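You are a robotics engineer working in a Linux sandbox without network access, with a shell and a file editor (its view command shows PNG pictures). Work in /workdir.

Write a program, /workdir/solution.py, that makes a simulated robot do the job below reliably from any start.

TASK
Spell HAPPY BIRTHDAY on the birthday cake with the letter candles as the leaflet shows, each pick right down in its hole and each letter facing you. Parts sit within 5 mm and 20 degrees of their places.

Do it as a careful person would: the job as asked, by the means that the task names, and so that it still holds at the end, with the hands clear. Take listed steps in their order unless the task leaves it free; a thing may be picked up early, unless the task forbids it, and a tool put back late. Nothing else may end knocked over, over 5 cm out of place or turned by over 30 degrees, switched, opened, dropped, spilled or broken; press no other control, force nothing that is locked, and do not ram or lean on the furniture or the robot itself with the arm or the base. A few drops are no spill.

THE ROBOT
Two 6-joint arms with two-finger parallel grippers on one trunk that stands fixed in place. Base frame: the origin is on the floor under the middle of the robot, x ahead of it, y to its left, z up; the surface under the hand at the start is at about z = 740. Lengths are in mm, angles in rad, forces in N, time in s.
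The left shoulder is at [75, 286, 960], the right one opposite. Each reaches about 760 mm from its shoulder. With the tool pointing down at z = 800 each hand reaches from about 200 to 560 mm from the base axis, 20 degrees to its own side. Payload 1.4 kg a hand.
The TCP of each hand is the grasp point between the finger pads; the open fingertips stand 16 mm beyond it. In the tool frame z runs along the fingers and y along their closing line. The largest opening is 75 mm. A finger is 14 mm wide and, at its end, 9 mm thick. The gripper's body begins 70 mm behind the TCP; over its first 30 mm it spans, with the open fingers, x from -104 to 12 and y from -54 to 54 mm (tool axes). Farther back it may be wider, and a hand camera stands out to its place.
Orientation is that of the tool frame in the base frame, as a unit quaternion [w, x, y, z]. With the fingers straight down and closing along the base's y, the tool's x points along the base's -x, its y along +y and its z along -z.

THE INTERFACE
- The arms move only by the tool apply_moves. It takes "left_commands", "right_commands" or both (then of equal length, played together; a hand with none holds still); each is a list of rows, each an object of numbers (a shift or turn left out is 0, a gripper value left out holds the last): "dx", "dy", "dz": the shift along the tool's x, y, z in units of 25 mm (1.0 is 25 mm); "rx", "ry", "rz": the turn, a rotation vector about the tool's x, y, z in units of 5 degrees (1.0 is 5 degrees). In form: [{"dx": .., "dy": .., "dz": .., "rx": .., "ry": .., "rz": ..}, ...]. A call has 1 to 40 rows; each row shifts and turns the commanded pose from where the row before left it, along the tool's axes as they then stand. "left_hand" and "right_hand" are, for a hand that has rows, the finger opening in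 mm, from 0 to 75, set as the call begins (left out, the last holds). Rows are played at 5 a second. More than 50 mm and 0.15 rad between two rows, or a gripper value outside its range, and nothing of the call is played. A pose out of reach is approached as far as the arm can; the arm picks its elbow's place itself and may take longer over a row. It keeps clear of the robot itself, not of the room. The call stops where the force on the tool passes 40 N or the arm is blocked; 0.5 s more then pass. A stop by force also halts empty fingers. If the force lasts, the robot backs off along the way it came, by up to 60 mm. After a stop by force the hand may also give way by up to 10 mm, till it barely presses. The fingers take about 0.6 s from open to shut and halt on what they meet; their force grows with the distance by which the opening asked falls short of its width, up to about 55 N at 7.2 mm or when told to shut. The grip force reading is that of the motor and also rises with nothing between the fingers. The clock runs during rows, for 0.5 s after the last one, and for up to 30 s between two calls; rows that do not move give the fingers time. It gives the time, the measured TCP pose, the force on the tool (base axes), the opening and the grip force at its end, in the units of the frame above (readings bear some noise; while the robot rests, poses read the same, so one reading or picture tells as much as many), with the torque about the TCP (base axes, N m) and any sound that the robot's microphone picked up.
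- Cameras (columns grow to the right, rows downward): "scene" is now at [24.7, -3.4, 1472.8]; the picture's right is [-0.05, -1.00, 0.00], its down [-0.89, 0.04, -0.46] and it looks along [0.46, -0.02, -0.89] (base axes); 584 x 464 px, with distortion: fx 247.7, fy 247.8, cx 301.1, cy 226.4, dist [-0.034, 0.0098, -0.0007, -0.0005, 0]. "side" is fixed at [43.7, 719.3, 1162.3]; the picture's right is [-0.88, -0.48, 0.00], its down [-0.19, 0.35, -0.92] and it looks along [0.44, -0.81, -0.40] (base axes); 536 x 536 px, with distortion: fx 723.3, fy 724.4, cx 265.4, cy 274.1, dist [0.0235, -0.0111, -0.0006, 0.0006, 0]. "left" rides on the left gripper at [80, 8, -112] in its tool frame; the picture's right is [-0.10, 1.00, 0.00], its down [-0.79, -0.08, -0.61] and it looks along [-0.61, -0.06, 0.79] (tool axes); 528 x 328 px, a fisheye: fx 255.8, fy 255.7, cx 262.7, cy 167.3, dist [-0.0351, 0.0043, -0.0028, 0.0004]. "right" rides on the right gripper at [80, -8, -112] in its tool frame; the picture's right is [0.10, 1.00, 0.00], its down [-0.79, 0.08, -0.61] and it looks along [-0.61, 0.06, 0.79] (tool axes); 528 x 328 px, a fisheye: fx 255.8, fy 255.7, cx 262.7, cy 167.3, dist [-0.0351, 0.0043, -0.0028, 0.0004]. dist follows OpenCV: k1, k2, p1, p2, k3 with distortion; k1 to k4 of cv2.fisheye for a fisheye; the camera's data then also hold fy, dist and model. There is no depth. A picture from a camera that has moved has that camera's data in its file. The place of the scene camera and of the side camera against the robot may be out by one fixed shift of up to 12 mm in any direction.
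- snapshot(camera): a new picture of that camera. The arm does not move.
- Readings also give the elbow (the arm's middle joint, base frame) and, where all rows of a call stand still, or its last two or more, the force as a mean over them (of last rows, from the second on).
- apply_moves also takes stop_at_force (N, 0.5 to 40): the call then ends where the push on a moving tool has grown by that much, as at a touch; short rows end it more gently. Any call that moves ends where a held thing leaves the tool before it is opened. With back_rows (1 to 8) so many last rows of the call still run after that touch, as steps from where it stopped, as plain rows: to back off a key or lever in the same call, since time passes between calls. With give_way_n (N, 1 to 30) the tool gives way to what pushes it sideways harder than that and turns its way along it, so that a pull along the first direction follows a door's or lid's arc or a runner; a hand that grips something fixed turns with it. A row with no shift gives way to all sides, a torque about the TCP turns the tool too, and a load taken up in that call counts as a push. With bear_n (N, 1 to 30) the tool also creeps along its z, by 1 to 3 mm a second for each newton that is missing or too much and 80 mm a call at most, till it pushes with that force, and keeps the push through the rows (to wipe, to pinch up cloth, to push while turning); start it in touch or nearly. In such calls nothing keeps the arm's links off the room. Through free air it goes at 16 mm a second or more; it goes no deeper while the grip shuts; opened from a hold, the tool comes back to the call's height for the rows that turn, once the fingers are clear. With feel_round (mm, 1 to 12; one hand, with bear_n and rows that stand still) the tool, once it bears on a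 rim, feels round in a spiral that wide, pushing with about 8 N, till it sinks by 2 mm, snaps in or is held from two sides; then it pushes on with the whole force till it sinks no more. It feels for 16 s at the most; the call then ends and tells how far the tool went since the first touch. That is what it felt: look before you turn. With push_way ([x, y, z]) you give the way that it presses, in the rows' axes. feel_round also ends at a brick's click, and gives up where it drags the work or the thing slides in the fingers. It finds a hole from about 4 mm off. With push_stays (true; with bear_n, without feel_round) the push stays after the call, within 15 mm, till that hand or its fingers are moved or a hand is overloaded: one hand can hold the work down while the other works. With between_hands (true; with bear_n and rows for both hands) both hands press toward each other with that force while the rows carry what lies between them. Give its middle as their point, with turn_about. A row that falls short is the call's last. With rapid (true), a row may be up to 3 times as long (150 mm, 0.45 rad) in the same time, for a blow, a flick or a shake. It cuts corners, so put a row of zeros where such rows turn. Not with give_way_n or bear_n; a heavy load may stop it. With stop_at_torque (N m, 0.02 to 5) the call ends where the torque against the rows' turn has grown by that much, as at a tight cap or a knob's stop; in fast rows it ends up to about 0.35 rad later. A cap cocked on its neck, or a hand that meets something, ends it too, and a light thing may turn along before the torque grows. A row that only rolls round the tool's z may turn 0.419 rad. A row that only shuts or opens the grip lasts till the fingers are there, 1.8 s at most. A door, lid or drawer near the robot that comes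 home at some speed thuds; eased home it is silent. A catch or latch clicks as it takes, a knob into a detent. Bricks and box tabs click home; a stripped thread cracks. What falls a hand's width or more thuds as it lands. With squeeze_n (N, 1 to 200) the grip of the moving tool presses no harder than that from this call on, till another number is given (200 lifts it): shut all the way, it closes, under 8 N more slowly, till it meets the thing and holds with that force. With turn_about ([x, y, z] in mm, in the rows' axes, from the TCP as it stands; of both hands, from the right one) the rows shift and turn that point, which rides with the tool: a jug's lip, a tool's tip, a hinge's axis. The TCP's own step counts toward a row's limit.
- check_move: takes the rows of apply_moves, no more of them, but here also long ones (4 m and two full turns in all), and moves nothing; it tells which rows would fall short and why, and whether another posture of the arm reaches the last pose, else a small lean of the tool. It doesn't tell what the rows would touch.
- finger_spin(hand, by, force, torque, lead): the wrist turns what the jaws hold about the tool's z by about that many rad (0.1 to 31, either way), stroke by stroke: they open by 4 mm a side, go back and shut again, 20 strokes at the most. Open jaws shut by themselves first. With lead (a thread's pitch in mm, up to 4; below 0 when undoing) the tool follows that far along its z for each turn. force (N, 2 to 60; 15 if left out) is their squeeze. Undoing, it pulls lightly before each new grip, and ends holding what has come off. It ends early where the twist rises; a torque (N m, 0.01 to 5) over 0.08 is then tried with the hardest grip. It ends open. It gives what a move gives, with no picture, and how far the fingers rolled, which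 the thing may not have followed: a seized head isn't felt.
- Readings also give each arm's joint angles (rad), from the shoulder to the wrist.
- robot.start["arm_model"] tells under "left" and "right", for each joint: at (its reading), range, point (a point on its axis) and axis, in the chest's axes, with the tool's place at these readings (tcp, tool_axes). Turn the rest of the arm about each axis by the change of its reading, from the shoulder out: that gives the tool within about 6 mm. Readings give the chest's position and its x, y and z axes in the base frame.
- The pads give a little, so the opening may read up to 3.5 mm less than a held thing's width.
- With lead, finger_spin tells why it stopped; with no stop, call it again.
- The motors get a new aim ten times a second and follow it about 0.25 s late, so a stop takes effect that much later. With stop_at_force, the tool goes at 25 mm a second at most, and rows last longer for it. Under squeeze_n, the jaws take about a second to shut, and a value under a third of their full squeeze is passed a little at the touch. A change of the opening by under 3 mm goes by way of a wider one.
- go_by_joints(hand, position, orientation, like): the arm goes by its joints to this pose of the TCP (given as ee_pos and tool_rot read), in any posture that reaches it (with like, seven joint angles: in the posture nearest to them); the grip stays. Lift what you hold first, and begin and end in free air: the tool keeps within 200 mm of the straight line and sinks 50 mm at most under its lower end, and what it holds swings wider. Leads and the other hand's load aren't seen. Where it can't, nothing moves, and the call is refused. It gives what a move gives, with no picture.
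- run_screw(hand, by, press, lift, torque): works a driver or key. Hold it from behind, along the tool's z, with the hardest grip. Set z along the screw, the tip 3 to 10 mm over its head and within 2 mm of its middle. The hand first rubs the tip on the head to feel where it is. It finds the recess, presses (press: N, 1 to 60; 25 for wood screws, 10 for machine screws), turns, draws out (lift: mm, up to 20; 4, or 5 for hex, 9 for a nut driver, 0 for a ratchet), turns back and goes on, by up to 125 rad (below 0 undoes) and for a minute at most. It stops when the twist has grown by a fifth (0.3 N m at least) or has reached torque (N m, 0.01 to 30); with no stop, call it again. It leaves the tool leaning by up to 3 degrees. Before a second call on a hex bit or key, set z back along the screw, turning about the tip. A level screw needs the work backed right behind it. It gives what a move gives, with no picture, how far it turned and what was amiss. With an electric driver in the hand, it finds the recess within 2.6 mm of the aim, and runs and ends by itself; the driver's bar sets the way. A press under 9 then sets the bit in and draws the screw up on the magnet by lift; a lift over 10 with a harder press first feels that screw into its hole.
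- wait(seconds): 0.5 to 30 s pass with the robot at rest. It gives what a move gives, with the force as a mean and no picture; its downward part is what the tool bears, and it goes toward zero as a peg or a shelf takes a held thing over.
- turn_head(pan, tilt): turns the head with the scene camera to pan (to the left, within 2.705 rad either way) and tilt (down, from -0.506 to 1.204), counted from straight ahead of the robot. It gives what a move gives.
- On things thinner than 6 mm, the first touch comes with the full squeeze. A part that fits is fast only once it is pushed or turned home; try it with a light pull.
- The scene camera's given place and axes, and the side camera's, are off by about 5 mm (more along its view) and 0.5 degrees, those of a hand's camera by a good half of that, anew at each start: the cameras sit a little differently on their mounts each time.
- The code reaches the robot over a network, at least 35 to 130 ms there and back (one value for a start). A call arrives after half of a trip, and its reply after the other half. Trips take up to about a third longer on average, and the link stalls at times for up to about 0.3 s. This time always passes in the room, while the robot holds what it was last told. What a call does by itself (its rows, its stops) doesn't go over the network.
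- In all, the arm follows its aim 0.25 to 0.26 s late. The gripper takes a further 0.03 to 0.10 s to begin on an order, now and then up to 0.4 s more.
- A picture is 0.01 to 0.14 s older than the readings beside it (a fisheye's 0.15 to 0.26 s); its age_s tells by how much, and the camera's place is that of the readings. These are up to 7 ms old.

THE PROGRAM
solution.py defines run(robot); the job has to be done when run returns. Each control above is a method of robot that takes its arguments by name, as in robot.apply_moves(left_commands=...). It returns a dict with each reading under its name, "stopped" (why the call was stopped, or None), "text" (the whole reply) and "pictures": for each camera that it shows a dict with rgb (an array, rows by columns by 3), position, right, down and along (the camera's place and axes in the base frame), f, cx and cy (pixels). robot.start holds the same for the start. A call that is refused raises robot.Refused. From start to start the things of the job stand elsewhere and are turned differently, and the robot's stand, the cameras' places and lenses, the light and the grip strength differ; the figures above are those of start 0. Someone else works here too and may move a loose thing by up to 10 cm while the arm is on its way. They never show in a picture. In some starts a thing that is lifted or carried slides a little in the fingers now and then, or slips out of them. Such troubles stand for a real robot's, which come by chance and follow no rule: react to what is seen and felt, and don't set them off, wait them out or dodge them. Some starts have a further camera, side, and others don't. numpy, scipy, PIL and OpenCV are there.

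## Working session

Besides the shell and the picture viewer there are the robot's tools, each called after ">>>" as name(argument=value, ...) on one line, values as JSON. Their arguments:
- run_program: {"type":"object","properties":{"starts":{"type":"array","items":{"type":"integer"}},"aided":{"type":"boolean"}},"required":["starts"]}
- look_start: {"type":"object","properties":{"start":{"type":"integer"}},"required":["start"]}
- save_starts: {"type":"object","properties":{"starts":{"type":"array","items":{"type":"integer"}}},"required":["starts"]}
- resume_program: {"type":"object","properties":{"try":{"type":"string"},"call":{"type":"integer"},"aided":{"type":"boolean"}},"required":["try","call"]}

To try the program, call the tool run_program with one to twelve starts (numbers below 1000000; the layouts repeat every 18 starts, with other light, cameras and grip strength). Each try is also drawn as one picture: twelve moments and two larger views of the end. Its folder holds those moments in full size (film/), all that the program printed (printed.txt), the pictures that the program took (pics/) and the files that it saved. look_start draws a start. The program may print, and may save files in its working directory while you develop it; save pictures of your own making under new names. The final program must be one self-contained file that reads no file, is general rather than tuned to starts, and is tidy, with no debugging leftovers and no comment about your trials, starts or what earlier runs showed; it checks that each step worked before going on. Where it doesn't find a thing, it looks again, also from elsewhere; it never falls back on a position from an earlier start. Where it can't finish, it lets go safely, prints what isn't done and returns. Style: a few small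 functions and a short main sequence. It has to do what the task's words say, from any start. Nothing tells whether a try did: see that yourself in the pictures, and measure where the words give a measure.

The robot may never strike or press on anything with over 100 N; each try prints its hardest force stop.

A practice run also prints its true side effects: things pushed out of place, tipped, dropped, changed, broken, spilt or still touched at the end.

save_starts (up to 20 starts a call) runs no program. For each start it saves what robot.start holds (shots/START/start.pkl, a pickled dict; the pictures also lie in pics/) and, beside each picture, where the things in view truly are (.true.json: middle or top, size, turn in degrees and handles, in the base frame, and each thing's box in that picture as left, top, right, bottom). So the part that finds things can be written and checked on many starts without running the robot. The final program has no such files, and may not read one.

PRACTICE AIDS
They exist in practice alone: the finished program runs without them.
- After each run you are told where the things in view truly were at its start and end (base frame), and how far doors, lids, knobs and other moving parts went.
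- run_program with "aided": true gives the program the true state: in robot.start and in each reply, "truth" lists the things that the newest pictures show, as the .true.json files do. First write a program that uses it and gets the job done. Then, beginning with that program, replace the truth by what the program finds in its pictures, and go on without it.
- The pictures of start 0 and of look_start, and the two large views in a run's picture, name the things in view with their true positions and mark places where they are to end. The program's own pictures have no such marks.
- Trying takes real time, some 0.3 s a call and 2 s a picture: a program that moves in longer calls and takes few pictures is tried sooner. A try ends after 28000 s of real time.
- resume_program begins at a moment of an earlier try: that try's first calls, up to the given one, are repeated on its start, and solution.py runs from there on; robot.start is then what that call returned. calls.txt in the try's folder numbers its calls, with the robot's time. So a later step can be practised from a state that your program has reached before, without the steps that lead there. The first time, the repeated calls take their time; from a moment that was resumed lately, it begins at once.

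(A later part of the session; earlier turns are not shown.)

View /workdir/runs/002_start1/pics/000_scene.png

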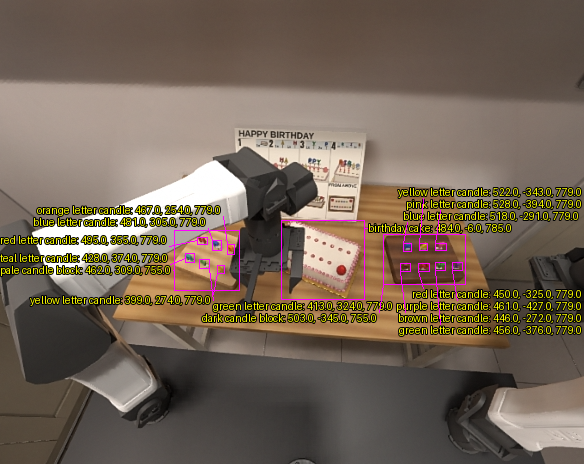

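View /workdir/runs/002_start1/pics/000_side.png

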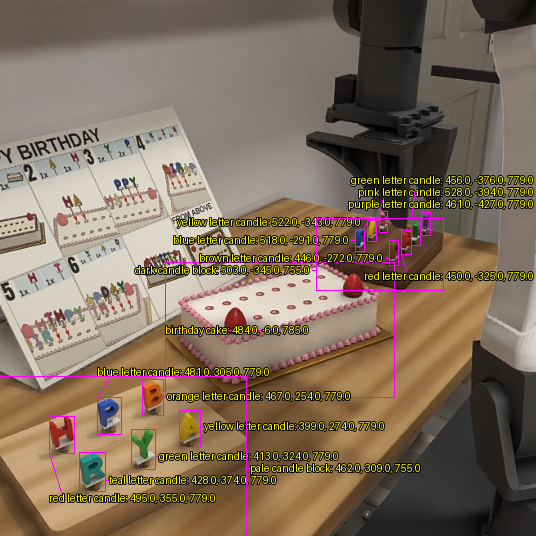

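```bash
cd /workdir; python3 -c "
import json,glob,pickle
for s in range(18):
    th={}
    keys=set()
    for f in glob.glob(f'shots/{s}/pics/*.true.json'):
        j=json.load(open(f)); keys|=set(j)
        for t in j['things']:
            th[(t['name'],tuple(t['centre']))]=t; keys|=set(t)
    d=pickle.load(open(f'shots/{s}/start.pkl','rb'))
    print(s,[(k[0][:5],[int(x) for x in k[1]],t['yaw']) for k,t in sorted(th.items()) if 'letter' not in k[0]], len(th), list(d['pictures']), d['chest position'], d['head pan, tilt'])
    print('    ',d['left_ee_pos'],d['right_ee_pos'], [(c,p['rgb'].shape[:2],p['f'],p['model']) for c,p in d['pictures'].items()], d['pictures']['scene']['position'])
print(keys)
"
```

```text
0 [('birth', [384, -18, 785], -19.0), ('dark ', [437, -336, 755], -80.0), ('pale ', [404, 284, 755], -83.0)] 16 ['scene', 'right', 'left', 'side'] [-0.1, 0.0, 960.1] [-0.049, 1.093]
     [263.7, 68.9, 1006.4] [304.2, -135.2, 980.2] [('scene', (464, 584), 247.7, 'radial'), ('right', (328, 528), 255.8, 'fisheye'), ('left', (328, 528), 255.8, 'fisheye'), ('side', (536, 536), 723.3, 'radial')] [  24.7   -3.4 1472.8]
1 [('birth', [484, -6, 785], 69.0), ('dark ', [503, -345, 755], -84.0), ('pale ', [462, 309, 755], -106.0)] 16 ['scene', 'right', 'left', 'side'] [0.0, -0.0, 959.9] [0.073, 0.916]
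     [259.1, 88.3, 1008.3] [251.6, -475.8, 978.4] [('scene', (464, 584), 264.2, 'radial'), ('right', (328, 528), 255.8, 'fisheye'), ('left', (328, 528), 255.8, 'fisheye'), ('side', (536, 536), 700.8, 'radial')] [  37.9    6.3 1486.5]
2 [('birth', [471, 18, 785], 79.0), ('dark ', [556, -327, 755], -88.0), ('pale ', [494, 340, 755], -81.0)] 16 ['scene', 'right', 'left', 'side'] [-0.1, 0.3, 960.1] [0.037, 1.082]
     [261.7, 459.2, 978.4] [260.8, -466.6, 979.4] [('scene', (464, 584), 260.5, 'radial'), ('right', (328, 528), 255.8, 'fisheye'), ('left', (328, 528), 255.8, 'fisheye'), ('side', (536, 536), 638.6, 'radial')] [  25.5    2.7 1473.6]
3 [('birth', [451, -30, 785], -25.0), ('dark ', [455, -327, 755], -98.0), ('pale ', [466, 284, 755], -60.0)] 16 ['scene', 'right', 'left', 'side'] [0.0, -0.1, 960.0] [-0.112, 1.035]
     [266.0, 64.3, 980.3] [303.9, -136.4, 980.0] [('scene', (464, 584), 285.9, 'radial'), ('right', (328, 528), 255.8, 'fisheye'), ('left', (328, 528), 255.8, 'fisheye'), ('side', (536, 536), 619.7, 'radial')] [  28.9   -8.5 1476.9]
4 [('birth', [443, -52, 785], 72.0), ('dark ', [465, -339, 755], -84.0), ('pale ', [443, 255, 755], -92.0)] 16 ['scene', 'right', 'left', 'side'] [0.0, -0.0, 960.1] [-0.126, 1.03]
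     [263.1, 72.1, 980.7] [238.1, -487.4, 1002.2] [('scene', (464, 584), 293.0, 'radial'), ('right', (328, 528), 255.8, 'fisheye'), ('left', (328, 528), 255.8, 'fisheye'), ('side', (536, 536), 673.2, 'radial')] [  29.2   -9.5 1477.3]
5 [('birth', [472, 40, 785], 173.0), ('dark ', [582, -285, 755], -87.0), ('pale ', [434, 302, 755], -107.0)] 16 ['scene', 'right', 'left', 'side'] [-0.1, -0.0, 960.0] [-0.052, 0.939]
     [314.1, 109.9, 980.6] [260.4, -461.4, 978.4] [('scene', (464, 584), 261.0, 'radial'), ('right', (328, 528), 255.8, 'fisheye'), ('left', (328, 528), 255.8, 'fisheye'), ('side', (536, 536), 664.7, 'radial')] [  36.4   -4.3 1484.6]
6 [('birth', [321, 20, 785], 164.0), ('dark ', [324, -251, 755], -108.0), ('pale ', [253, 290, 755], -66.0)] 16 ['scene', 'right', 'left', 'side'] [0.1, -0.1, 960.1] [0.047, 1.161]
     [300.0, 145.8, 1027.5] [305.6, -131.6, 979.8] [('scene', (464, 584), 290.6, 'radial'), ('right', (328, 528), 255.8, 'fisheye'), ('left', (328, 528), 255.8, 'fisheye'), ('side', (536, 536), 589.1, 'radial')] [  18.9    3.1 1468.1]
7 [('birth', [389, -79, 785], -26.0), ('dark ', [506, -389, 755], -94.0), ('pale ', [416, 228, 755], -69.0)] 16 ['scene', 'right', 'left', 'side'] [-0.0, -0.1, 959.9] [-0.155, 1.084]
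     [267.9, 54.3, 1003.3] [331.0, -214.7, 980.1] [('scene', (464, 584), 317.8, 'radial'), ('right', (328, 528), 255.8, 'fisheye'), ('left', (328, 528), 255.8, 'fisheye'), ('side', (536, 536), 632.4, 'radial')] [  24.7  -11.1 1473.5]
8 [('birth', [452, -38, 785], 85.0), ('dark ', [495, -416, 755], -122.0), ('pale ', [456, 317, 755], -66.0)] 16 ['scene', 'right', 'left', 'side'] [0.1, -0.1, 960.0] [-0.117, 1.028]
     [313.9, 113.1, 979.9] [240.2, -491.5, 978.7] [('scene', (464, 584), 234.6, 'radial'), ('right', (328, 528), 255.8, 'fisheye'), ('left', (328, 528), 255.8, 'fisheye'), ('side', (536, 536), 671.1, 'radial')] [  29.3   -8.9 1477.5]
9 [('birth', [406, 114, 785], -137.0), ('dark ', [468, -239, 755], -90.0), ('pale ', [392, 421, 755], -89.0)] 16 ['scene', 'right', 'left', 'side'] [0.0, 0.0, 960.0] [0.291, 1.175]
     [341.2, 200.4, 980.4] [287.6, -422.7, 977.3] [('scene', (464, 584), 262.3, 'radial'), ('right', (328, 528), 255.8, 'fisheye'), ('left', (328, 528), 255.8, 'fisheye'), ('side', (536, 536), 661.0, 'radial')] [  15.2   18.4 1467.4]
10 [('birth', [518, -34, 785], 159.0), ('dark ', [564, -358, 755], -86.0), ('pale ', [526, 320, 755], -86.0)] 16 ['scene', 'right', 'left', 'side'] [-0.0, -0.2, 959.8] [-0.003, 0.972]
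     [311.0, 120.5, 1003.4] [250.9, -481.2, 979.9] [('scene', (464, 584), 313.3, 'radial'), ('right', (328, 528), 255.8, 'fisheye'), ('left', (328, 528), 255.8, 'fisheye'), ('side', (536, 536), 723.3, 'radial')] [ 3.4100e+01 -4.0000e-01  1.4819e+03]
11 [('birth', [504, 31, 785], -173.0), ('dark ', [564, -283, 755], -112.0), ('pale ', [517, 339, 755], -104.0)] 16 ['scene', 'right', 'left', 'side'] [-0.1, -0.1, 960.0] [0.157, 0.953]
     [316.2, 106.6, 980.6] [263.3, -457.5, 1013.2] [('scene', (464, 584), 252.4, 'radial'), ('right', (328, 528), 255.8, 'fisheye'), ('left', (328, 528), 255.8, 'fisheye'), ('side', (536, 536), 698.2, 'radial')] [  34.5   12.8 1483.4]
12 [('birth', [380, 91, 785], -92.0), ('dark ', [494, -183, 755], -96.0), ('pale ', [418, 388, 755], -62.0)] 16 ['scene', 'right', 'left', 'side'] [0.1, -0.0, 960.0] [0.106, 1.019]
     [332.6, 213.7, 979.0] [289.2, -422.7, 1011.7] [('scene', (464, 584), 293.7, 'radial'), ('right', (328, 528), 255.8, 'fisheye'), ('left', (328, 528), 255.8, 'fisheye'), ('side', (536, 536), 583.8, 'radial')] [  30.2    8.2 1478.3]
13 [('birth', [346, 74, 785], 161.0), ('dark ', [421, -300, 755], -53.0), ('pale ', [304, 383, 755], -107.0)] 16 ['scene', 'right', 'left', 'side'] [-0.1, -0.0, 960.0] [0.099, 1.133]
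     [296.4, 151.6, 980.1] [277.0, -439.3, 977.3] [('scene', (464, 584), 261.5, 'radial'), ('right', (328, 528), 255.8, 'fisheye'), ('left', (328, 528), 255.8, 'fisheye'), ('side', (536, 536), 561.1, 'radial')] [  21.1    6.7 1469.9]
14 [('birth', [350, 90, 785], 35.0), ('dark ', [380, -224, 755], -85.0), ('pale ', [452, 416, 755], -99.0)] 16 ['scene', 'right', 'left', 'side'] [-0.1, -0.0, 959.9] [0.215, 1.068]
     [290.9, 163.7, 1011.0] [262.0, -76.1, 980.3] [('scene', (464, 584), 258.6, 'radial'), ('right', (328, 528), 255.8, 'fisheye'), ('left', (328, 528), 255.8, 'fisheye'), ('side', (536, 536), 723.3, 'radial')] [  25.1   15.5 1474.6]
15 [('birth', [338, 78, 785], -171.0), ('dark ', [396, -283, 755], -61.0), ('pale ', [317, 375, 755], -78.0)] 16 ['scene', 'right', 'left', 'side'] [0.0, -0.1, 959.9] [0.11, 1.134]
     [330.8, 220.4, 980.5] [316.1, -106.2, 980.1] [('scene', (464, 584), 249.3, 'radial'), ('right', (328, 528), 255.8, 'fisheye'), ('left', (328, 528), 255.8, 'fisheye'), ('side', (536, 536), 625.4, 'radial')] [  20.8    7.4 1469.9]
16 [('birth', [398, -52, 785], -83.0), ('dark ', [420, -348, 755], -94.0), ('pale ', [391, 308, 755], -88.0)] 16 ['scene', 'right', 'left', 'side'] [0.0, 0.1, 960.0] [0.01, 1.08]
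     [263.6, 69.2, 980.7] [326.0, -223.9, 980.5] [('scene', (464, 584), 236.6, 'radial'), ('right', (328, 528), 255.8, 'fisheye'), ('left', (328, 528), 255.8, 'fisheye'), ('side', (536, 536), 723.3, 'radial')] [2.5800e+01 8.0000e-01 1.4737e+03]
17 [('birth', [322, -96, 785], -97.0), ('dark ', [459, -477, 755], -110.0), ('pale ', [280, 202, 755], -97.0)] 16 ['scene', 'right', 'left', 'side'] [-0.1, 0.2, 959.9] [-0.234, 1.094]
     [272.0, 26.6, 980.9] [188.5, -526.0, 999.6] [('scene', (464, 584), 322.4, 'radial'), ('right', (328, 528), 255.8, 'fisheye'), ('left', (328, 528), 255.8, 'fisheye'), ('side', (536, 536), 723.3, 'radial')] [  22.7  -16.3 1472.7]
{'things', 'foot_top_z', 'centre', 'time_s', 'name', 'tilt', 'box', 'size', 'yaw'}
```

```bash
cd /workdir
cat > solution.py <<'EOF'
import numpy as np, time, pickle
from scipy.spatial.transform import Rotation as Rot

def quat(q): return Rot.from_quat([q[1],q[2],q[3],q[0]]).as_matrix()
def toq(R):
    q=Rot.from_matrix(R).as_quat(); return [float(q[3]),float(q[0]),float(q[1]),float(q[2])]
DOWN=np.diag([-1.,1,-1])
def rz(a): return Rot.from_euler('z',a,degrees=True).as_matrix()
def ry(a): return Rot.from_euler('y',a,degrees=True).as_matrix()

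def run(robot):
    st=robot.start
    print([k for k in st], dir(robot))
    print(st.get('truth'))
    cmd={h:(np.array(st[h+'_ee_pos']),quat(st[h+'_tool_rot'])) for h in ('left','right')}
    def go(h,p,R,step=25,**kw):
        p0,R0=cmd[h]; p=np.array(p,float)
        rv=Rot.from_matrix(R0.T@R).as_rotvec()
        n=int(max(1,np.ceil(np.linalg.norm(p-p0)/step),np.ceil(np.linalg.norm(rv)/0.12)))
        rows=[];Rc=R0
        for i in range(n):
            d=Rc.T@(p-p0)/n/25; r=np.degrees(rv/n)/5
            rows.append(dict(dx=d[0],dy=d[1],dz=d[2],rx=r[0],ry=r[1],rz=r[2]))
            Rc=Rc@Rot.from_rotvec(rv/n).as_matrix()
        t=time.time()
        o=robot.apply_moves(**{h+'_commands':rows},**kw)
        cmd[h]=(p,R)
        print(h,'t',o['t'],'real',round(time.time()-t,2),'err',np.round(np.array(o[h+'_ee_pos'])-p,1),np.round(np.degrees(Rot.from_matrix(quat(o[h+'_tool_rot'])@R.T).as_rotvec()),1),o[h+'_wrist_force'],o['stopped'],list(o['pictures']),o[h+'_joint angles'])
        return o
    def snap(c):
        t=time.time(); o=robot.snapshot(camera=c); print('snap',c,round(time.time()-t,2),o.keys()); return o
    o=go('right',[250,-450,980],DOWN); print(o['text'])
    o=go('left',[380,90,880],DOWN); o=snap('left'); print(o['text'])
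    o=go('left',[380,90,860],DOWN@ry(0)); snap('left')
    go('left',[480,90,900],ry(-20)@DOWN); snap('left')
    go('left',[540,150,900],ry(-20)@DOWN); snap('left')
    go('left',[540,30,900],ry(-20)@DOWN); snap('left')
    go('left',[380,390,900],DOWN); snap('left')
    go('left',[350,390,840],DOWN); snap('left');snap('side')
    go('left',[400,390,860],rz(90)@DOWN); snap('left');snap('side')
    go('left',[400,390,860],DOWN)
    go('left',[400,390,860],rz(-90)@DOWN); snap('left');snap('side')
    go('left',[300,450,980],DOWN); snap('scene')
    go('right',[440,-183,850],DOWN); snap('right')
    for i in range(6):
        p,R=cmd['right']; go('right',p+[1,0,0],R)
    for i in range(8):
        p,R=cmd['right']; go('right',p+[-1,0,0],R)
    for i in range(8):
        p,R=cmd['right']; go('right',p+[0,1,0],R)
    for i in range(8):
        p,R=cmd['right']; go('right',p+[0,0,1],R)
    p,R=cmd['right']; go('right',p,R,right_hand=0);snap('right')
    go('right',p,R,right_hand=20);snap('right')
EOF
```

```text
(no output)
```

>>> run_program(starts=[12], aided=true)

```text
start 12: the program ran to its end; ended at 57 s after 61 calls; force stops 0; side effects: none; picture: runs/003_start12/film.png
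truly, at the start (base frame, mm): birthday cake middle [380.0, 91.0, 785.0], turned -92.0 degrees; red letter candle middle [446.0, -152.0, 779.0], turned -96.0 degrees; yellow letter candle middle [397.0, 319.0, 779.0], turned -62.0 degrees; blue letter candle middle [435.0, 398.0, 779.0], turned -62.0 degrees; blue letter candle middle [519.0, -132.0, 779.0], turned -96.0 degrees; green letter candle middle [373.0, 365.0, 779.0], turned -62.0 degrees; orange letter candle middle [460.0, 352.0, 779.0], turned -62.0 degrees; purple letter candle middle [435.0, -254.0, 779.0], turned -96.0 degrees; teal letter candle middle [349.0, 411.0, 779.0], turned -62.0 degrees; pink letter candle middle [507.0, -236.0, 779.0], turned -96.0 degrees; red letter candle middle [411.0, 443.0, 779.0], turned -62.0 degrees; brown letter candle middle [453.0, -99.0, 779.0], turned -96.0 degrees; yellow letter candle middle [513.0, -184.0, 779.0], turned -96.0 degrees; green letter candle middle [441.0, -202.0, 779.0], turned -96.0 degrees; pale candle block middle [418.0, 388.0, 755.0], turned -62.0 degrees; dark candle block middle [494.0, -183.0, 755.0], turned -96.0 degrees
truly, at the end (base frame, mm): birthday cake middle [461.0, 87.0, 785.0], turned -92.0 degrees; red letter candle middle [446.0, -152.0, 779.0], turned -96.0 degrees; yellow letter candle middle [397.0, 319.0, 779.0], turned -62.0 degrees; blue letter candle middle [435.0, 398.0, 779.0], turned -62.0 degrees; blue letter candle middle [519.0, -132.0, 779.0], turned -96.0 degrees; green letter candle middle [373.0, 365.0, 779.0], turned -62.0 degrees; orange letter candle middle [460.0, 352.0, 779.0], turned -62.0 degrees; purple letter candle middle [435.0, -254.0, 779.0], turned -96.0 degrees; teal letter candle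 middle [349.0, 411.0, 779.0], turned -62.0 degrees; pink letter candle middle [507.0, -236.0, 779.0], turned -96.0 degrees; red letter candle middle [411.0, 443.0, 779.0], turned -62.0 degrees; brown letter candle middle [453.0, -99.0, 779.0], turned -96.0 degrees; yellow letter candle middle [513.0, -184.0, 779.0], turned -96.0 degrees; green letter candle middle [441.0, -202.0, 779.0], turned -96.0 degrees; dark candle block middle [494.0, -183.0, 755.0], turned -96.0 degrees; pale candle block middle [418.0, 388.0, 755.0], turned -62.0 degrees
.3 -2.1] [0.2 0.5 0. ] [5.3, 0.9, 0.9] None [] [0.271, 0.733, 0.0, 1.351, 1.065, 1.566, 0.271]
right t 43.8 real 1.02 err [-0.6 -0.5 -2.2] [0.2 0.5 0. ] [0.2, 0.7, 0.3] None [] [0.272, 0.733, 0.0, 1.351, 1.065, 1.566, 0.272]
right t 44.6 real 1.4 err [-0.8 -0.7 -2.1] [0.2 0.5 0. ] [0.8, -0.9, 0.3] None [] [0.274, 0.733, 0.0, 1.351, 1.065, 1.566, 0.274]
right t 45.4 real 0.78 err [-0.4 -0.1 -1.7] [0.2 0.5 0. ] [-3.7, -1.6, -0.7] None [] [0.278, 0.735, 0.0, 1.347, 1.066, 1.566, 0.278]
right t 46.1 real 0.93 err [-0.5 -0.1 -1.3] [0.2 0.5 0. ] [-0.6, 0.4, -0.2] None [] [0.279, 0.733, 0.0, 1.349, 1.065, 1.566, 0.279]
right t 46.9 real 0.83 err [-0.7 -0.2 -1.4] [0.2 0.5 0. ] [-0.1, -0.6, -0.6] None [] [0.281, 0.733, 0.0, 1.347, 1.065, 1.566, 0.281]
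right t 47.6 real 0.81 err [-1.1 -0.3 -1.6] [0.2 0.5 0. ] [0.4, -1.2, 0.6] None [] [0.283, 0.733, 0.0, 1.347, 1.065, 1.566, 0.283]
right t 48.5 real 0.86 err [-0.1 -0.2 -0.4] [0.3 0.2 0. ] [-0.3, -0.5, -0.1] None [] [0.284, 0.735, 0.0, 1.342, 1.066, 1.566, 0.284]
right t 49.2 real 0.79 err [-0.3 -0.2 -1.3] [0.3 0.2 0. ] [-0.5, -0.2, -0.4] None [] [0.284, 0.733, 0.0, 1.342, 1.066, 1.566, 0.284]
right t 50.0 real 1.49 err [ 0.2 -0.1 -1.1] [0.3 0.2 0. ] [-1.8, -0.6, -0.3] None [] [0.284, 0.735, 0.0, 1.337, 1.072, 1.566, 0.284]
right t 50.7 real 0.8 err [ 0.   0.1 -2. ] [0.3 0.2 0. ] [-2.0, -0.4, -0.2] None [] [0.286, 0.733, 0.0, 1.337, 1.073, 1.566, 0.284]
right t 51.5 real 0.78 err [-0.3 -0.1 -2.9] [0.2 0.3 0. ] [0.4, -0.9, -0.5] None [] [0.286, 0.733, 0.0, 1.337, 1.075, 1.566, 0.284]
right t 52.4 real 0.88 err [ 0.1 -0.3 -2.3] [0.2 0.2 0. ] [5.3, 1.3, -0.1] None [] [0.286, 0.733, 0.0, 1.332, 1.079, 1.566, 0.284]
right t 53.1 real 0.78 err [-0.3 -0.6 -3. ] [0.2 0.3 0. ] [-2.9, -0.4, -1.3] None [] [0.284, 0.735, 0.0, 1.33, 1.084, 1.566, 0.284]
right t 53.9 real 0.79 err [-0.4 -0.6 -3.7] [0.2 0.3 0. ] [-0.5, -0.5, 0.5] None [] [0.284, 0.733, 0.0, 1.328, 1.086, 1.566, 0.284]
right t 54.7 real 0.82 err [-1.2 -0.6 -4. ] [0.1 0.6 0. ] [-0.3, -1.4, -0.9] None [] [0.284, 0.733, 0.0, 1.328, 1.089, 1.566, 0.284]
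right t 55.8 real 1.78 err [-1.1 -1.1 -3.8] [-0.2  0.5 -0.1] [-0.7, -0.2, -0.8] None [] [0.286, 0.733, 0.0, 1.326, 1.091, 1.571, 0.288]
snap right 1.86 dict_keys(['stopped', 'text', 'taken', 'truth', 'pictures'])
right t 56.8 real 1.08 err [-1.1 -0.8 -3.7] [-0.2  0.3 -0.1] [1.2, -0.1, -0.6] None [] [0.286, 0.733, 0.0, 1.326, 1.089, 1.571, 0.288]
snap right 1.77 dict_keys(['stopped', 'text', 'taken', 'truth', 'pictures'])
```

```bash
cd /workdir/runs/003_start12; ls . pics film; cut -c1-900 printed.txt | head -75; head -30 calls.txt | cut -c1-200
```

```text
.:
calls.txt
film
film.png
pics
printed.txt
solution.py

film:
00_0s.png
01_6s.png
02_13s.png
03_21s.png
04_28s.png
05_28s.png
06_33s.png
07_38s.png
08_44s.png
09_49s.png
10_55s.png
11_57s.png

pics:
000_left.json
000_left.png
000_right.json
000_right.png
000_scene.json
000_scene.png
000_side.json
000_side.png
003_left.json
003_left.png
005_left.json
005_left.png
008_left.json
008_left.png
010_left.json
010_left.png
012_left.json
012_left.png
015_left.json
015_left.png
017_left.json
017_left.png
018_side.json
018_side.png
020_left.json
020_left.png
021_side.json
021_side.png
025_left.json
025_left.png
026_side.json
026_side.png
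029_scene.json
029_scene.png
031_right.json
031_right.png
068_right.json
068_right.png
070_right.json
070_right.png
['stopped', 'text', 't', 'left_ee_pos', 'left_tool_rot', 'left_wrist_force', 'left_torque', 'left_width', 'left_grip_force', 'left_joint angles', 'left_elbow', 'right_ee_pos', 'right_tool_rot', 'right_wrist_force', 'right_torque', 'right_width', 'right_grip_force', 'right_joint angles', 'right_elbow', 'chest position', 'chest axes', 'head pan, tilt', 'truth', 'pictures', 'arm_model'] ['Refused', '__class__', '__delattr__', '__dict__', '__dir__', '__doc__', '__eq__', '__firstlineno__', '__format__', '__ge__', '__getattr__', '__getattribute__', '__getstate__', '__gt__', '__hash__', '__init__', '__init_subclass__', '__le__', '__lt__', '__module__', '__ne__', '__new__', '__reduce__', '__reduce_ex__', '__repr__', '__setattr__', '__sizeof__', '__static_attributes__', '__str__', '__subclasshook__', '__weakref__', '_answer', '_n', 'start']
[{'name': 'birthday cake', 'centre': [380.0, 91.0, 785.0], 'size': [270.0, 170.0, 90.0], 'yaw': -92.0, 'tilt': 0, 'foot_top_z': [740.0, 830.0]}, {'name': 'red letter candle', 'centre': [446.0, -152.0, 779.0], 'size': [20.0, 8.0, 59.0], 'yaw': -96.0, 'tilt': 2, 'foot_top_z': [750.0, 809.0]}, {'name': 'yellow letter candle', 'centre': [397.0, 319.0, 779.0], 'size': [20.0, 8.0, 59.0], 'yaw': -62.0, 'tilt': 2, 'foot_top_z': [750.0, 809.0]}, {'name': 'blue letter candle', 'centre': [435.0, 398.0, 779.0], 'size': [20.0, 8.0, 59.0], 'yaw': -62.0, 'tilt': 2, 'foot_top_z': [750.0, 809.0]}, {'name': 'blue letter candle', 'centre': [519.0, -132.0, 779.0], 'size': [20.0, 8.0, 59.0], 'yaw': -96.0, 'tilt': 2, 'foot_top_z': [750.0, 809.0]}, {'name': 'green letter candle', 'centre': [373.0, 365.0, 779.0], 'size': [20.0, 8.0, 59.0], 'yaw': -62.0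, 'tilt': 2, 'foot_top_z': [750.0, 809.0]}, {'name': 'orange
right t 1.2 real 1.37 err [ 0.8 -0.3 -0.4] [-0.3  0.1 -0.2] [1.1, 0.8, 0.6] None [] [-0.565, 0.023, 0.0, 1.803, 1.312, 1.576, -0.564]
t: 1.2
left_ee_pos: [332.6, 213.8, 979.0]
left_tool_rot: [-0.001, -0.001, 1.0, 0.002]
left_wrist_force: [0.4, 0.8, 0.0]
left_torque: [-0.02, 0.0, -0.01]
left_width: 74.9
left_grip_force: 0.0
left_joint angles: [0.267, 0.215, 0.0, 1.59, 1.339, 1.574, 0.269]
left_elbow: [137.0, 281.1, 1220.5]
right_ee_pos: [250.8, -450.3, 979.6]
right_tool_rot: [-0.001, 0.002, 1.0, -0.003]
right_wrist_force: [1.1, 0.8, 0.6]
right_torque: [0.01, 0.07, -0.03]
right_width: 75.0
right_grip_force: 0.0
right_joint angles: [-0.565, 0.023, 0.0, 1.803, 1.312, 1.576, -0.564]
right_elbow: [79.0, -314.1, 1224.0]
right joints allow a turn about the tool's z of: [2.793, -1.396]
chest position: [0.1, -0.0, 960.0]
chest axes: [[1.0, 0.0, 0.0], [0.0, 1.0, 0.0], [0.0, 0.0, 1.0]]
head pan, tilt: [0.106, 1.019]
left t 3.1 real 2.69 err [-0.3  1.2  0.8] [0.1 0.2 0. ] [-2.4, 1.5, 0.9] None [] [0.52, 0.623, 0.0, 1.403, 1.121, 1.571, 0.522]
snap left 1.57 dict_keys(['stopped', 'text', 'taken', 'truth', 'pictures'])
taken
left t 4.0 real 1.16 err [1.9 0.  2.7] [-0.2 -0.2  0.1] [2.2, -0.9, 0.0] None [] [0.52, 0.642, 0.0, 1.443, 1.052, 1.569, 0.522]
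snap left 1.48 dict_keys(['stopped', 'text', 'taken', 'truth', 'pictures'])
left t 5.7 real 1.58 err [-1.1 -1.1  0.8] [-0.2 -0.  -0. ] [7.4, -3.6, 1.1] None [] [0.482, 0.656, 0.0, 1.26, 0.911, 1.726, 0.456]
snap left 1.93 dict_keys(['stopped', 'text', 'taken', 'truth', 'pictures'])
left t 7.1 real 1.25 err [-0.6 -0.6  2.4] [ 0.  -0.4  0. ] [-4.7, 0.6, -1.5] None [] [0.314, 0.803, 0.0, 1.007, 0.991, 1.679, 0.297]
snap left 1.41 dict_keys(['stopped', 'text', 'taken', 'truth', 'pictures'])
left t 8.7 real 1.93 err [ 0.5 21.3  6.6] [-0.5 -0.8 -0.2] [1.5, -0.6, 0.9] None [] [0.49, 1.166, 0.0, 0.305, 1.342, 1.73, 0.463]
snap left 1.47 dict_keys(['stopped', 'text', 'taken', 'truth', 'pictures'])
left t 12.6 real 3.54 err [-0.2 22.1  0.6] [ 0.  -0.5  0.2] [0.0, 0.2, -0.3] None [] [-0.3, 0.445, 0.0, 1.595, 1.096, 1.569, -0.297]
snap left 1.82 dict_keys(['stopped', 'text', 'taken', 'truth', 'pictures'])
left t 13.8 real 1.21 err [-0.5 22.1 -0.5] [ 0.  -0.2  0.1] [2.6, 0.6, -0.3] None [] [-0.325, 0.428, 0.0, 1.88, 0.831, 1.571, -0.323]
snap left 1.38 dict_keys(['stopped', 'text', 'taken', 'truth', 'pictures'])
snap side 1.12 dict_keys(['stopped', 'text', 'taken', 'truth', 'pictures'])
left t 17.3 real 2.52 err [-1.8 22.2 -3. ] [-0.2  0.3 -0.3] [0.2, 0.5, -0.7] None [] [-0.433, 0.478, 0.0, 1.728, 0.942, 1.571, 1.133]
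snap left 1.42 dict_keys(['stopped', 'text', 'taken', 'truth', 'pictures'])
snap side 1.13 dict_keys(['stopped', 'text', 'taken', 'truth', 'pictures'])
left t 20.8 real 2.71 err [-1.5 23.1 -0.8] [-0.1  0.1  0.3] [-1.1, -0.3, -1.4] None [] [-0.29, 0.567, 0.0, 1.581, 0.997, 1.569, -0.283]
left t 24.2 real 3.84 err [-0.8 23.3 -1.7] [-0.2  0.2 -0.2] [-1.4, -0.6, -0.1] None [] [-0.202, 0.38, 0.0, 1.864, 0.901, 1.567, -1.775]
snap left 1.89 dict_keys(['stopped', 'text', 'taken', 'truth', 'pictures'])
snap side 1.11 dict_keys(['stopped', 'text', 'taken', 'truth', 'pictures'])
left t 27.7 real 3.24 err [-1.1 22.5 -1.2] [-0.2  0.2 -0.3] [-3.8, -3.2, -2.9] None [] [-0.548, 0.23, 0.0, 1.573, 1.342, 1.569, -0.553]
snap scene 1.85 dict_keys(['stopped', 'text', 'taken', 'truth', 'pictures'])
right t 31.4 real 3.3 err [ 0.2 -0.1 -0.7] [ 0.3 -0.1  0. ] [-5.8, -1.5, -0.4] None [] [0.267, 0.73, 0.0, 1.351, 1.058, 1.566, 0.267]
snap right 1.46 dict_keys(['stopped', 'text', 'taken', 'truth', 'pictures'])
right t 32.2 real 0.82 err [ 0.5 -0.4  0.5] [ 0.3 -0.1 -0.1] [-5.1, -1.4, -0.7] None [] [0.265, 0.735, 0.0, 1.339, 1.066, 1.566, 0.267]
right t 33.0 real 0.82 err [ 0.6 -0.5  0.6] [ 0.3 -0.1 -0.1] [-7.3, -1.4, -0.9] None [] [0.265, 0.738, 0.0, 1.33, 1.07, 1.566, 0.267]
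right t 33.8 real 1.18 err [ 0.5  0.9 -0.1] [ 0.3 -0.1  0. ] [1.4, 0.5, -0.5] None [] [0.267, 0.744, 0.0, 1.325, 1.07, 1.566, 0.267]
right t 34.5 real 0.62 err [0.4 0.6 0.8] [ 0.3 -0.1 -0.1] [-8.3, -2.1, -0.1] None [] [0.265, 0.745, 0.0, 1.316, 1.075, 1.566, 0.267]
right t 35.3 real 0.61 err [-0.3  0.7  0.6] [ 0.3 -0.2 -0.1] [-3.2, -1.0, -0.2] None [] [0.265, 0.747, 0.0, 1.316, 1.075, 1.566, 0.267]
right t 36.1 real 0.79 err [-0.2  0.7  1. ] [ 0.3 -0.2 -0.1] [-1.5, -0.7, 0.1] None [] [0.265, 0.75, 0.0, 1.307, 1.079, 1.566, 0.267]
right t 36.8 real 0.8 err [1.  0.9 0.9] [ 0.3 -0.2 -0.1] [0.4, -1.0, 0.4] None [] [0.265, 0.75, 0.0, 1.307, 1.077, 1.566, 0.267]
right t 37.6 real 0.77 err [0.8 0.8 0. ] [ 0.3  0.  -0.1] [1.1, 0.3, -0.3] None [] [0.265, 0.75, 0.0, 1.312, 1.079, 1.566, 0.267]
right t 38.4 real 0.78 err [ 0.5  0.5 -1.1] [ 0.2  0.2 -0.1] [2.0, 0.0, 0.4] None [] [0.265, 0.75, 0.0, 1.318, 1.077, 1.566, 0.267]
right t 39.1 real 1.19 err [-0.3  0.3 -2.2] [0.2 0.5 0. ] [4.8, 0.1, 0.1] None [] [0.267, 0.747, 0.0, 1.328, 1.072, 1.566, 0.267]
right t 39.9 real 0.82 err [-0.3  0.3 -2.3] [0.2 0.5 0. ] [1.6, 0.8, -0.6] None [] [0.267, 0.745, 0.0, 1.332, 1.072, 1.566, 0.269]
right t 40.7 real 0.8 err [ 0.2 -0.6 -2.4] [ 0.2  0.5 -0.1] [8.2, 2.2, 0.0] None [] [0.265, 0.74, 0.0, 1.34, 1.066, 1.566, 0.267]
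right t 41.4 real 0.77 err [-0.4  0.3 -2.1] [0.2 0.5 0. ] [7.9, 1.8, -0.5] None [] [0.269, 0.737, 0.0, 1.347, 1.065, 1.566, 0.269]
right t 42.2 real 0.78 err [-0.2 -0.1 -1.9] [0.2 0.5 0. ] [1.2, 0.7, 0.7] None [] [0.269, 0.733, 0.0, 1.351, 1.065, 1.566, 0.269]
right t 43.0 real 0.77 err [-0.3 -0.3 -2.1] [0.2 0.5 0. ] [5.3, 0.9, 0.9] None [] [0.271, 0.733, 0.0, 1.351, 1.065, 1.566, 0.271]
right t 43.8 real 1.02 err [-0.6 -0.5 -2.2] [0.2 0.5 0. ] [0.2, 0.7, 0.3] None [] [0.272, 0.733, 0.0, 1.351, 1.065, 1.566, 0.272]
right t 44.6 real 1.4 err [-0.8 -0.7 -2.1] [0.2 0.5 0. ] [0.8, -0.9, 0.3] None [] [0.274, 0.733, 0.0, 1.351, 1.065, 1.566, 0.274]
right t 45.4 real 0.78 err [-0.4 -0.1 -1.7] [0.2 0.5 0. ] [-3.7, -1.6, -0.7] None [] [0.278, 0.735, 0.0, 1.347, 1.066, 1.566, 0.278]
right t 46.1 real 0.93 err [-0.5 -0.1 -1.3] [0.2 0.5 0. ] [-0.6, 0.4, -0.2] None [] [0.279, 0.733, 0.0, 1.349, 1.065, 1.566, 0.279]
right t 46.9 real 0.83 err [-0.7 -0.2 -1.4] [0.2 0.5 0. ] [-0.1, -0.6, -0.6] None [] [0.281, 0.733, 0.0, 1.347, 1.065, 1.566, 0.281]
right t 47.6 real 0.81 err [-1.1 -0.3 -1.6] [0.2 0.5 0. ] [0.4, -1.2, 0.6] None [] [0.283, 0.733, 0.0, 1.347, 1.065, 1.566, 0.283]
right t 48.5 real 0.86 err [-0.1 -0.2 -0.4] [0.3 0.2 0. ] [-0.3, -0.5, -0.1] None [] [0.284, 0.735, 0.0, 1.342, 1.066, 1.566, 0.284]
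right t 49.2 real 0.79 err [-0.3 -0.2 -1.3] [0.3 0.2 0. ] [-0.5, -0.2, -0.4] None [] [0.284, 0.733, 0.0, 1.342, 1.066, 1.566, 0.284]
right t 50.0 real 1.49 err [ 0.2 -0.1 -1.1] [0.3 0.2 0. ] [-1.8, -0.6, -0.3] None [] [0.284, 0.735, 0.0, 1.337, 1.072, 1.566, 0.284]
1 1.2 s apply_moves
2 3.1 s apply_moves
3 3.2 s snapshot
4 4.0 s apply_moves
5 4.0 s snapshot
6 5.7 s apply_moves
7 5.7 s snapshot
8 7.1 s apply_moves
9 7.2 s snapshot
10 8.7 s apply_moves
11 8.8 s snapshot
12 12.6 s apply_moves
13 12.6 s snapshot
14 13.8 s apply_moves
15 13.9 s snapshot
16 13.9 s snapshot
17 17.3 s apply_moves
18 17.4 s snapshot
19 17.4 s snapshot
20 20.8 s apply_moves
21 24.2 s apply_moves
22 24.2 s snapshot
23 24.3 s snapshot
24 27.7 s apply_moves
25 27.8 s snapshot
26 31.4 s apply_moves
27 31.5 s snapshot
28 32.2 s apply_moves
29 33.0 s apply_moves
30 33.8 s apply_moves
```

View /workdir/runs/003_start12/film.png

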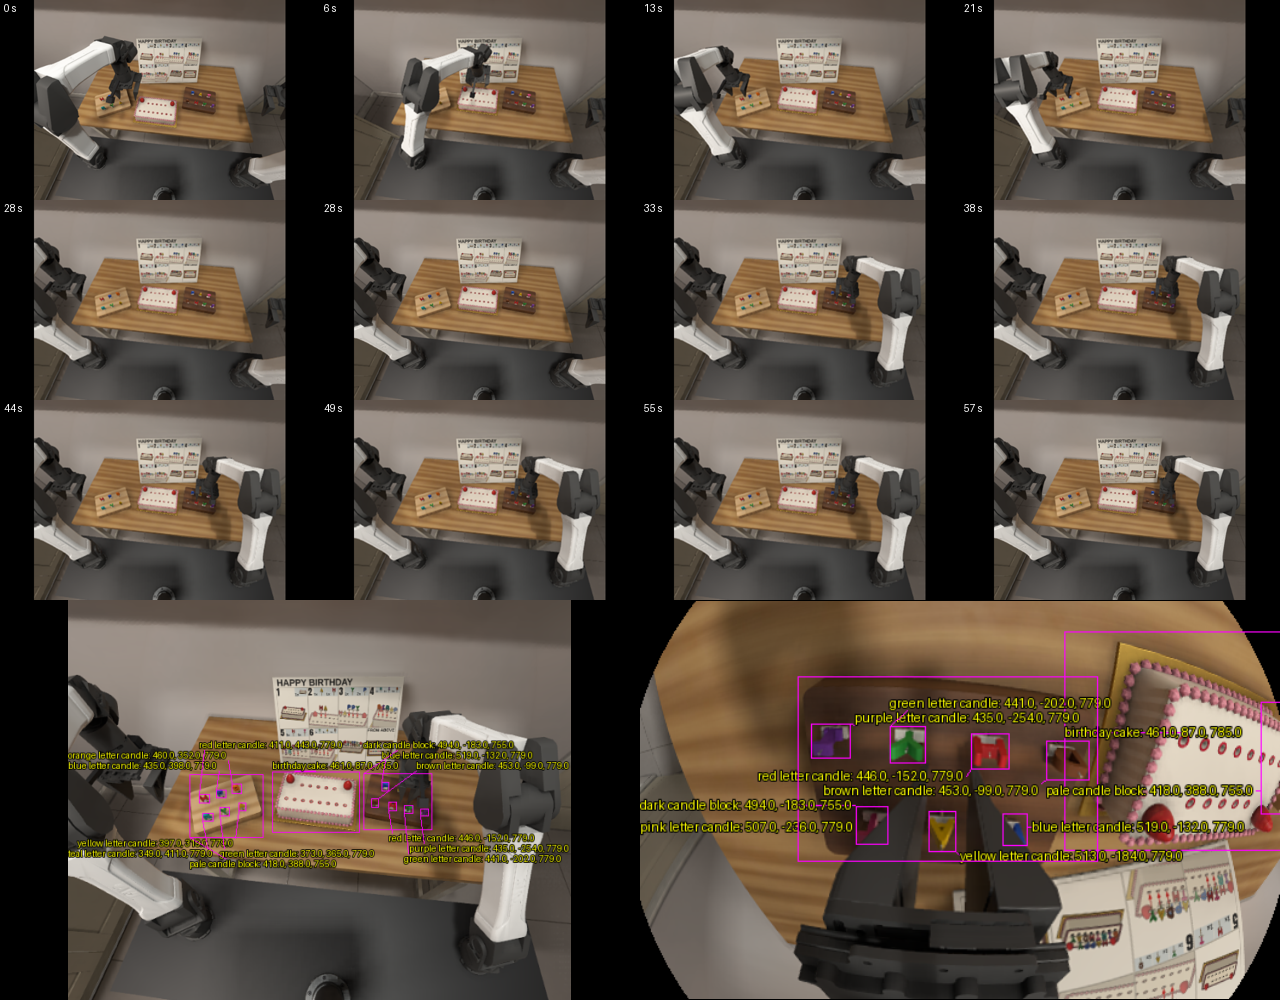

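```bash
cd /workdir; cat > mont.py <<'EOF'
import cv2, numpy as np, sys
def mont(files,out,cols=3,scale=1.0,flip=False,crop=None,labels=None):
    ims=[]
    for i,f in enumerate(files):
        im=cv2.imread(f) if isinstance(f,str) else f
        if crop: im=im[crop[1]:crop[3],crop[0]:crop[2]]
        if flip: im=im[::-1,::-1]
        im=cv2.resize(im,None,fx=scale,fy=scale,interpolation=cv2.INTER_CUBIC)
        lab=labels[i] if labels else (f.split('/')[-1][:-4] if isinstance(f,str) else str(i))
        cv2.putText(im,lab,(3,14),0,0.5,(0,255,255),1)
        ims.append(im)
    h=max(i.shape[0] for i in ims); w=max(i.shape[1] for i in ims)
    rows=(len(ims)+cols-1)//cols
    M=np.zeros((rows*h,cols*w,3),np.uint8)
    for k,im in enumerate(ims): M[k//cols*h:k//cols*h+im.shape[0],k%cols*w:k%cols*w+im.shape[1]]=im
    cv2.imwrite(out,M)
EOF
python3 -c "
from mont import *
d='runs/003_start12/pics/'
mont([d+f+'.png' for f in ['003_left','005_left','008_left','010_left','012_left','015_left','017_left','020_left','025_left','031_right','068_right','070_right']],'v/a.png',flip=True)
"
```

```text
(no output)
```

View /workdir/v/a.png

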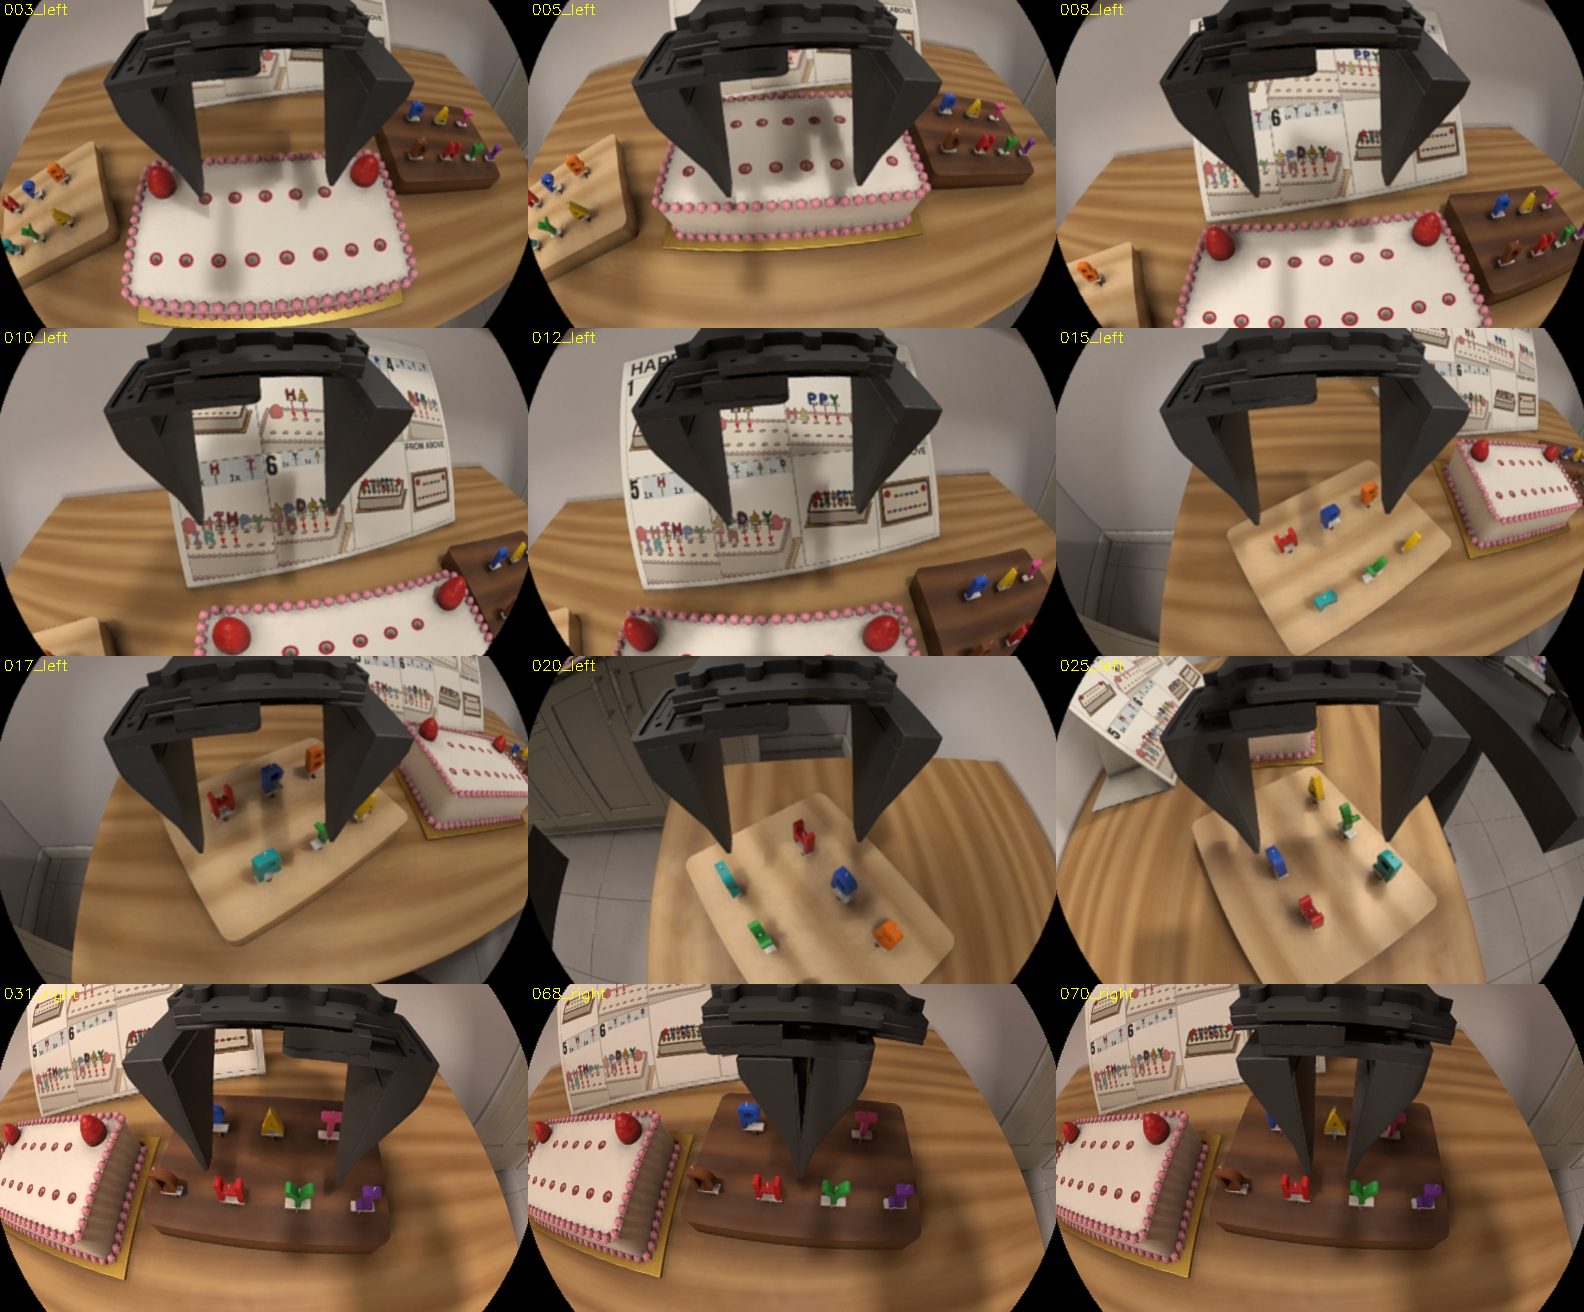

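```bash
cd /workdir; python3 -c "
from mont import *
mont([f'shots/{s}/pics/000_side.png' for s in [2,6,9,12,14,17]],'v/a.png',labels=[str(s) for s in [2,6,9,12,14,17]])
"
cat > solution.py <<'EOF'
import numpy as np, time, pickle
from scipy.spatial.transform import Rotation as Rot

def quat(q): return Rot.from_quat([q[1],q[2],q[3],q[0]]).as_matrix()
DOWN=np.diag([-1.,1,-1])
def rz(a): return Rot.from_euler('z',a,degrees=True).as_matrix()
def ry(a): return Rot.from_euler('y',a,degrees=True).as_matrix()
def rx(a): return Rot.from_euler('x',a,degrees=True).as_matrix()

def run(robot):
    st=robot.start
    cmd={h:(np.array(st[h+'_ee_pos']),quat(st[h+'_tool_rot'])) for h in ('left','right')}
    def go(h,p,R,step=25,**kw):
        p0,R0=cmd[h]; p=np.array(p,float)
        rv=Rot.from_matrix(R0.T@R).as_rotvec()
        n=int(max(1,np.ceil(np.linalg.norm(p-p0)/step),np.ceil(np.linalg.norm(rv)/0.12)))
        rows=[];Rc=R0
        for i in range(n):
            d=Rc.T@(p-p0)/n/25; r=np.degrees(rv/n)/5
            rows.append(dict(dx=d[0],dy=d[1],dz=d[2],rx=r[0],ry=r[1],rz=r[2]))
            Rc=Rc@Rot.from_rotvec(rv/n).as_matrix()
        o=robot.apply_moves(**{h+'_commands':rows},**kw)
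        cmd[h]=(p,R)
        print(h,'t',o['t'],'err',np.round(np.array(o[h+'_ee_pos'])-p,1),o[h+'_wrist_force'],o['stopped'],o['text'].split('\n')[0] if not o['text'].startswith('t:') else '')
        return o
    def snap(c):
        o=robot.snapshot(camera=c); return o
    def cake():
        t=[t for t in snap('scene')['truth'] if 'cake' in t['name']][0]; print(t); return np.array(t['centre']),t['yaw']
    go('left',[480,150,980],ry(-45)@DOWN); snap('left')
    go('left',[570,170,960],ry(-45)@DOWN); snap('left')
    go('left',[570,60,960],ry(-45)@DOWN); snap('left')
    go('left',[600,60,1030],ry(-45)@DOWN); snap('left')
    go('left',[600,170,1030],ry(-45)@DOWN); snap('left')
    go('left',[400,170,950],DOWN,left_hand=0)
    go('left',[400,100,880],DOWN)
    c,yaw=cake()
    # push the near side of the board near its left end, to turn the cake
    for k in range(3):
        c,yaw=cake()
        R=rz(yaw-90)
        a=c+R@np.array([-105,110,0.]); b=c+R@np.array([-45,110,0.])
        go('left',[a[0],a[1],880],DOWN); go('left',[a[0],a[1],790],DOWN)
        o=go('left',[a[0],a[1],745],DOWN,stop_at_force=8); snap('side'); snap('left')
        print(o['text'])
        cmd['left']=(np.array(o['left_ee_pos']),DOWN)
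        z=o['left_ee_pos'][2]+2
        go('left',[a[0],a[1],z],DOWN)
        go('left',[b[0],b[1],z],DOWN,step=8); snap('side')
        go('left',[a[0],a[1],z+5],DOWN)
        go('left',[a[0],a[1],880],DOWN)
    cake()
EOF
```

```text
(no output)
```

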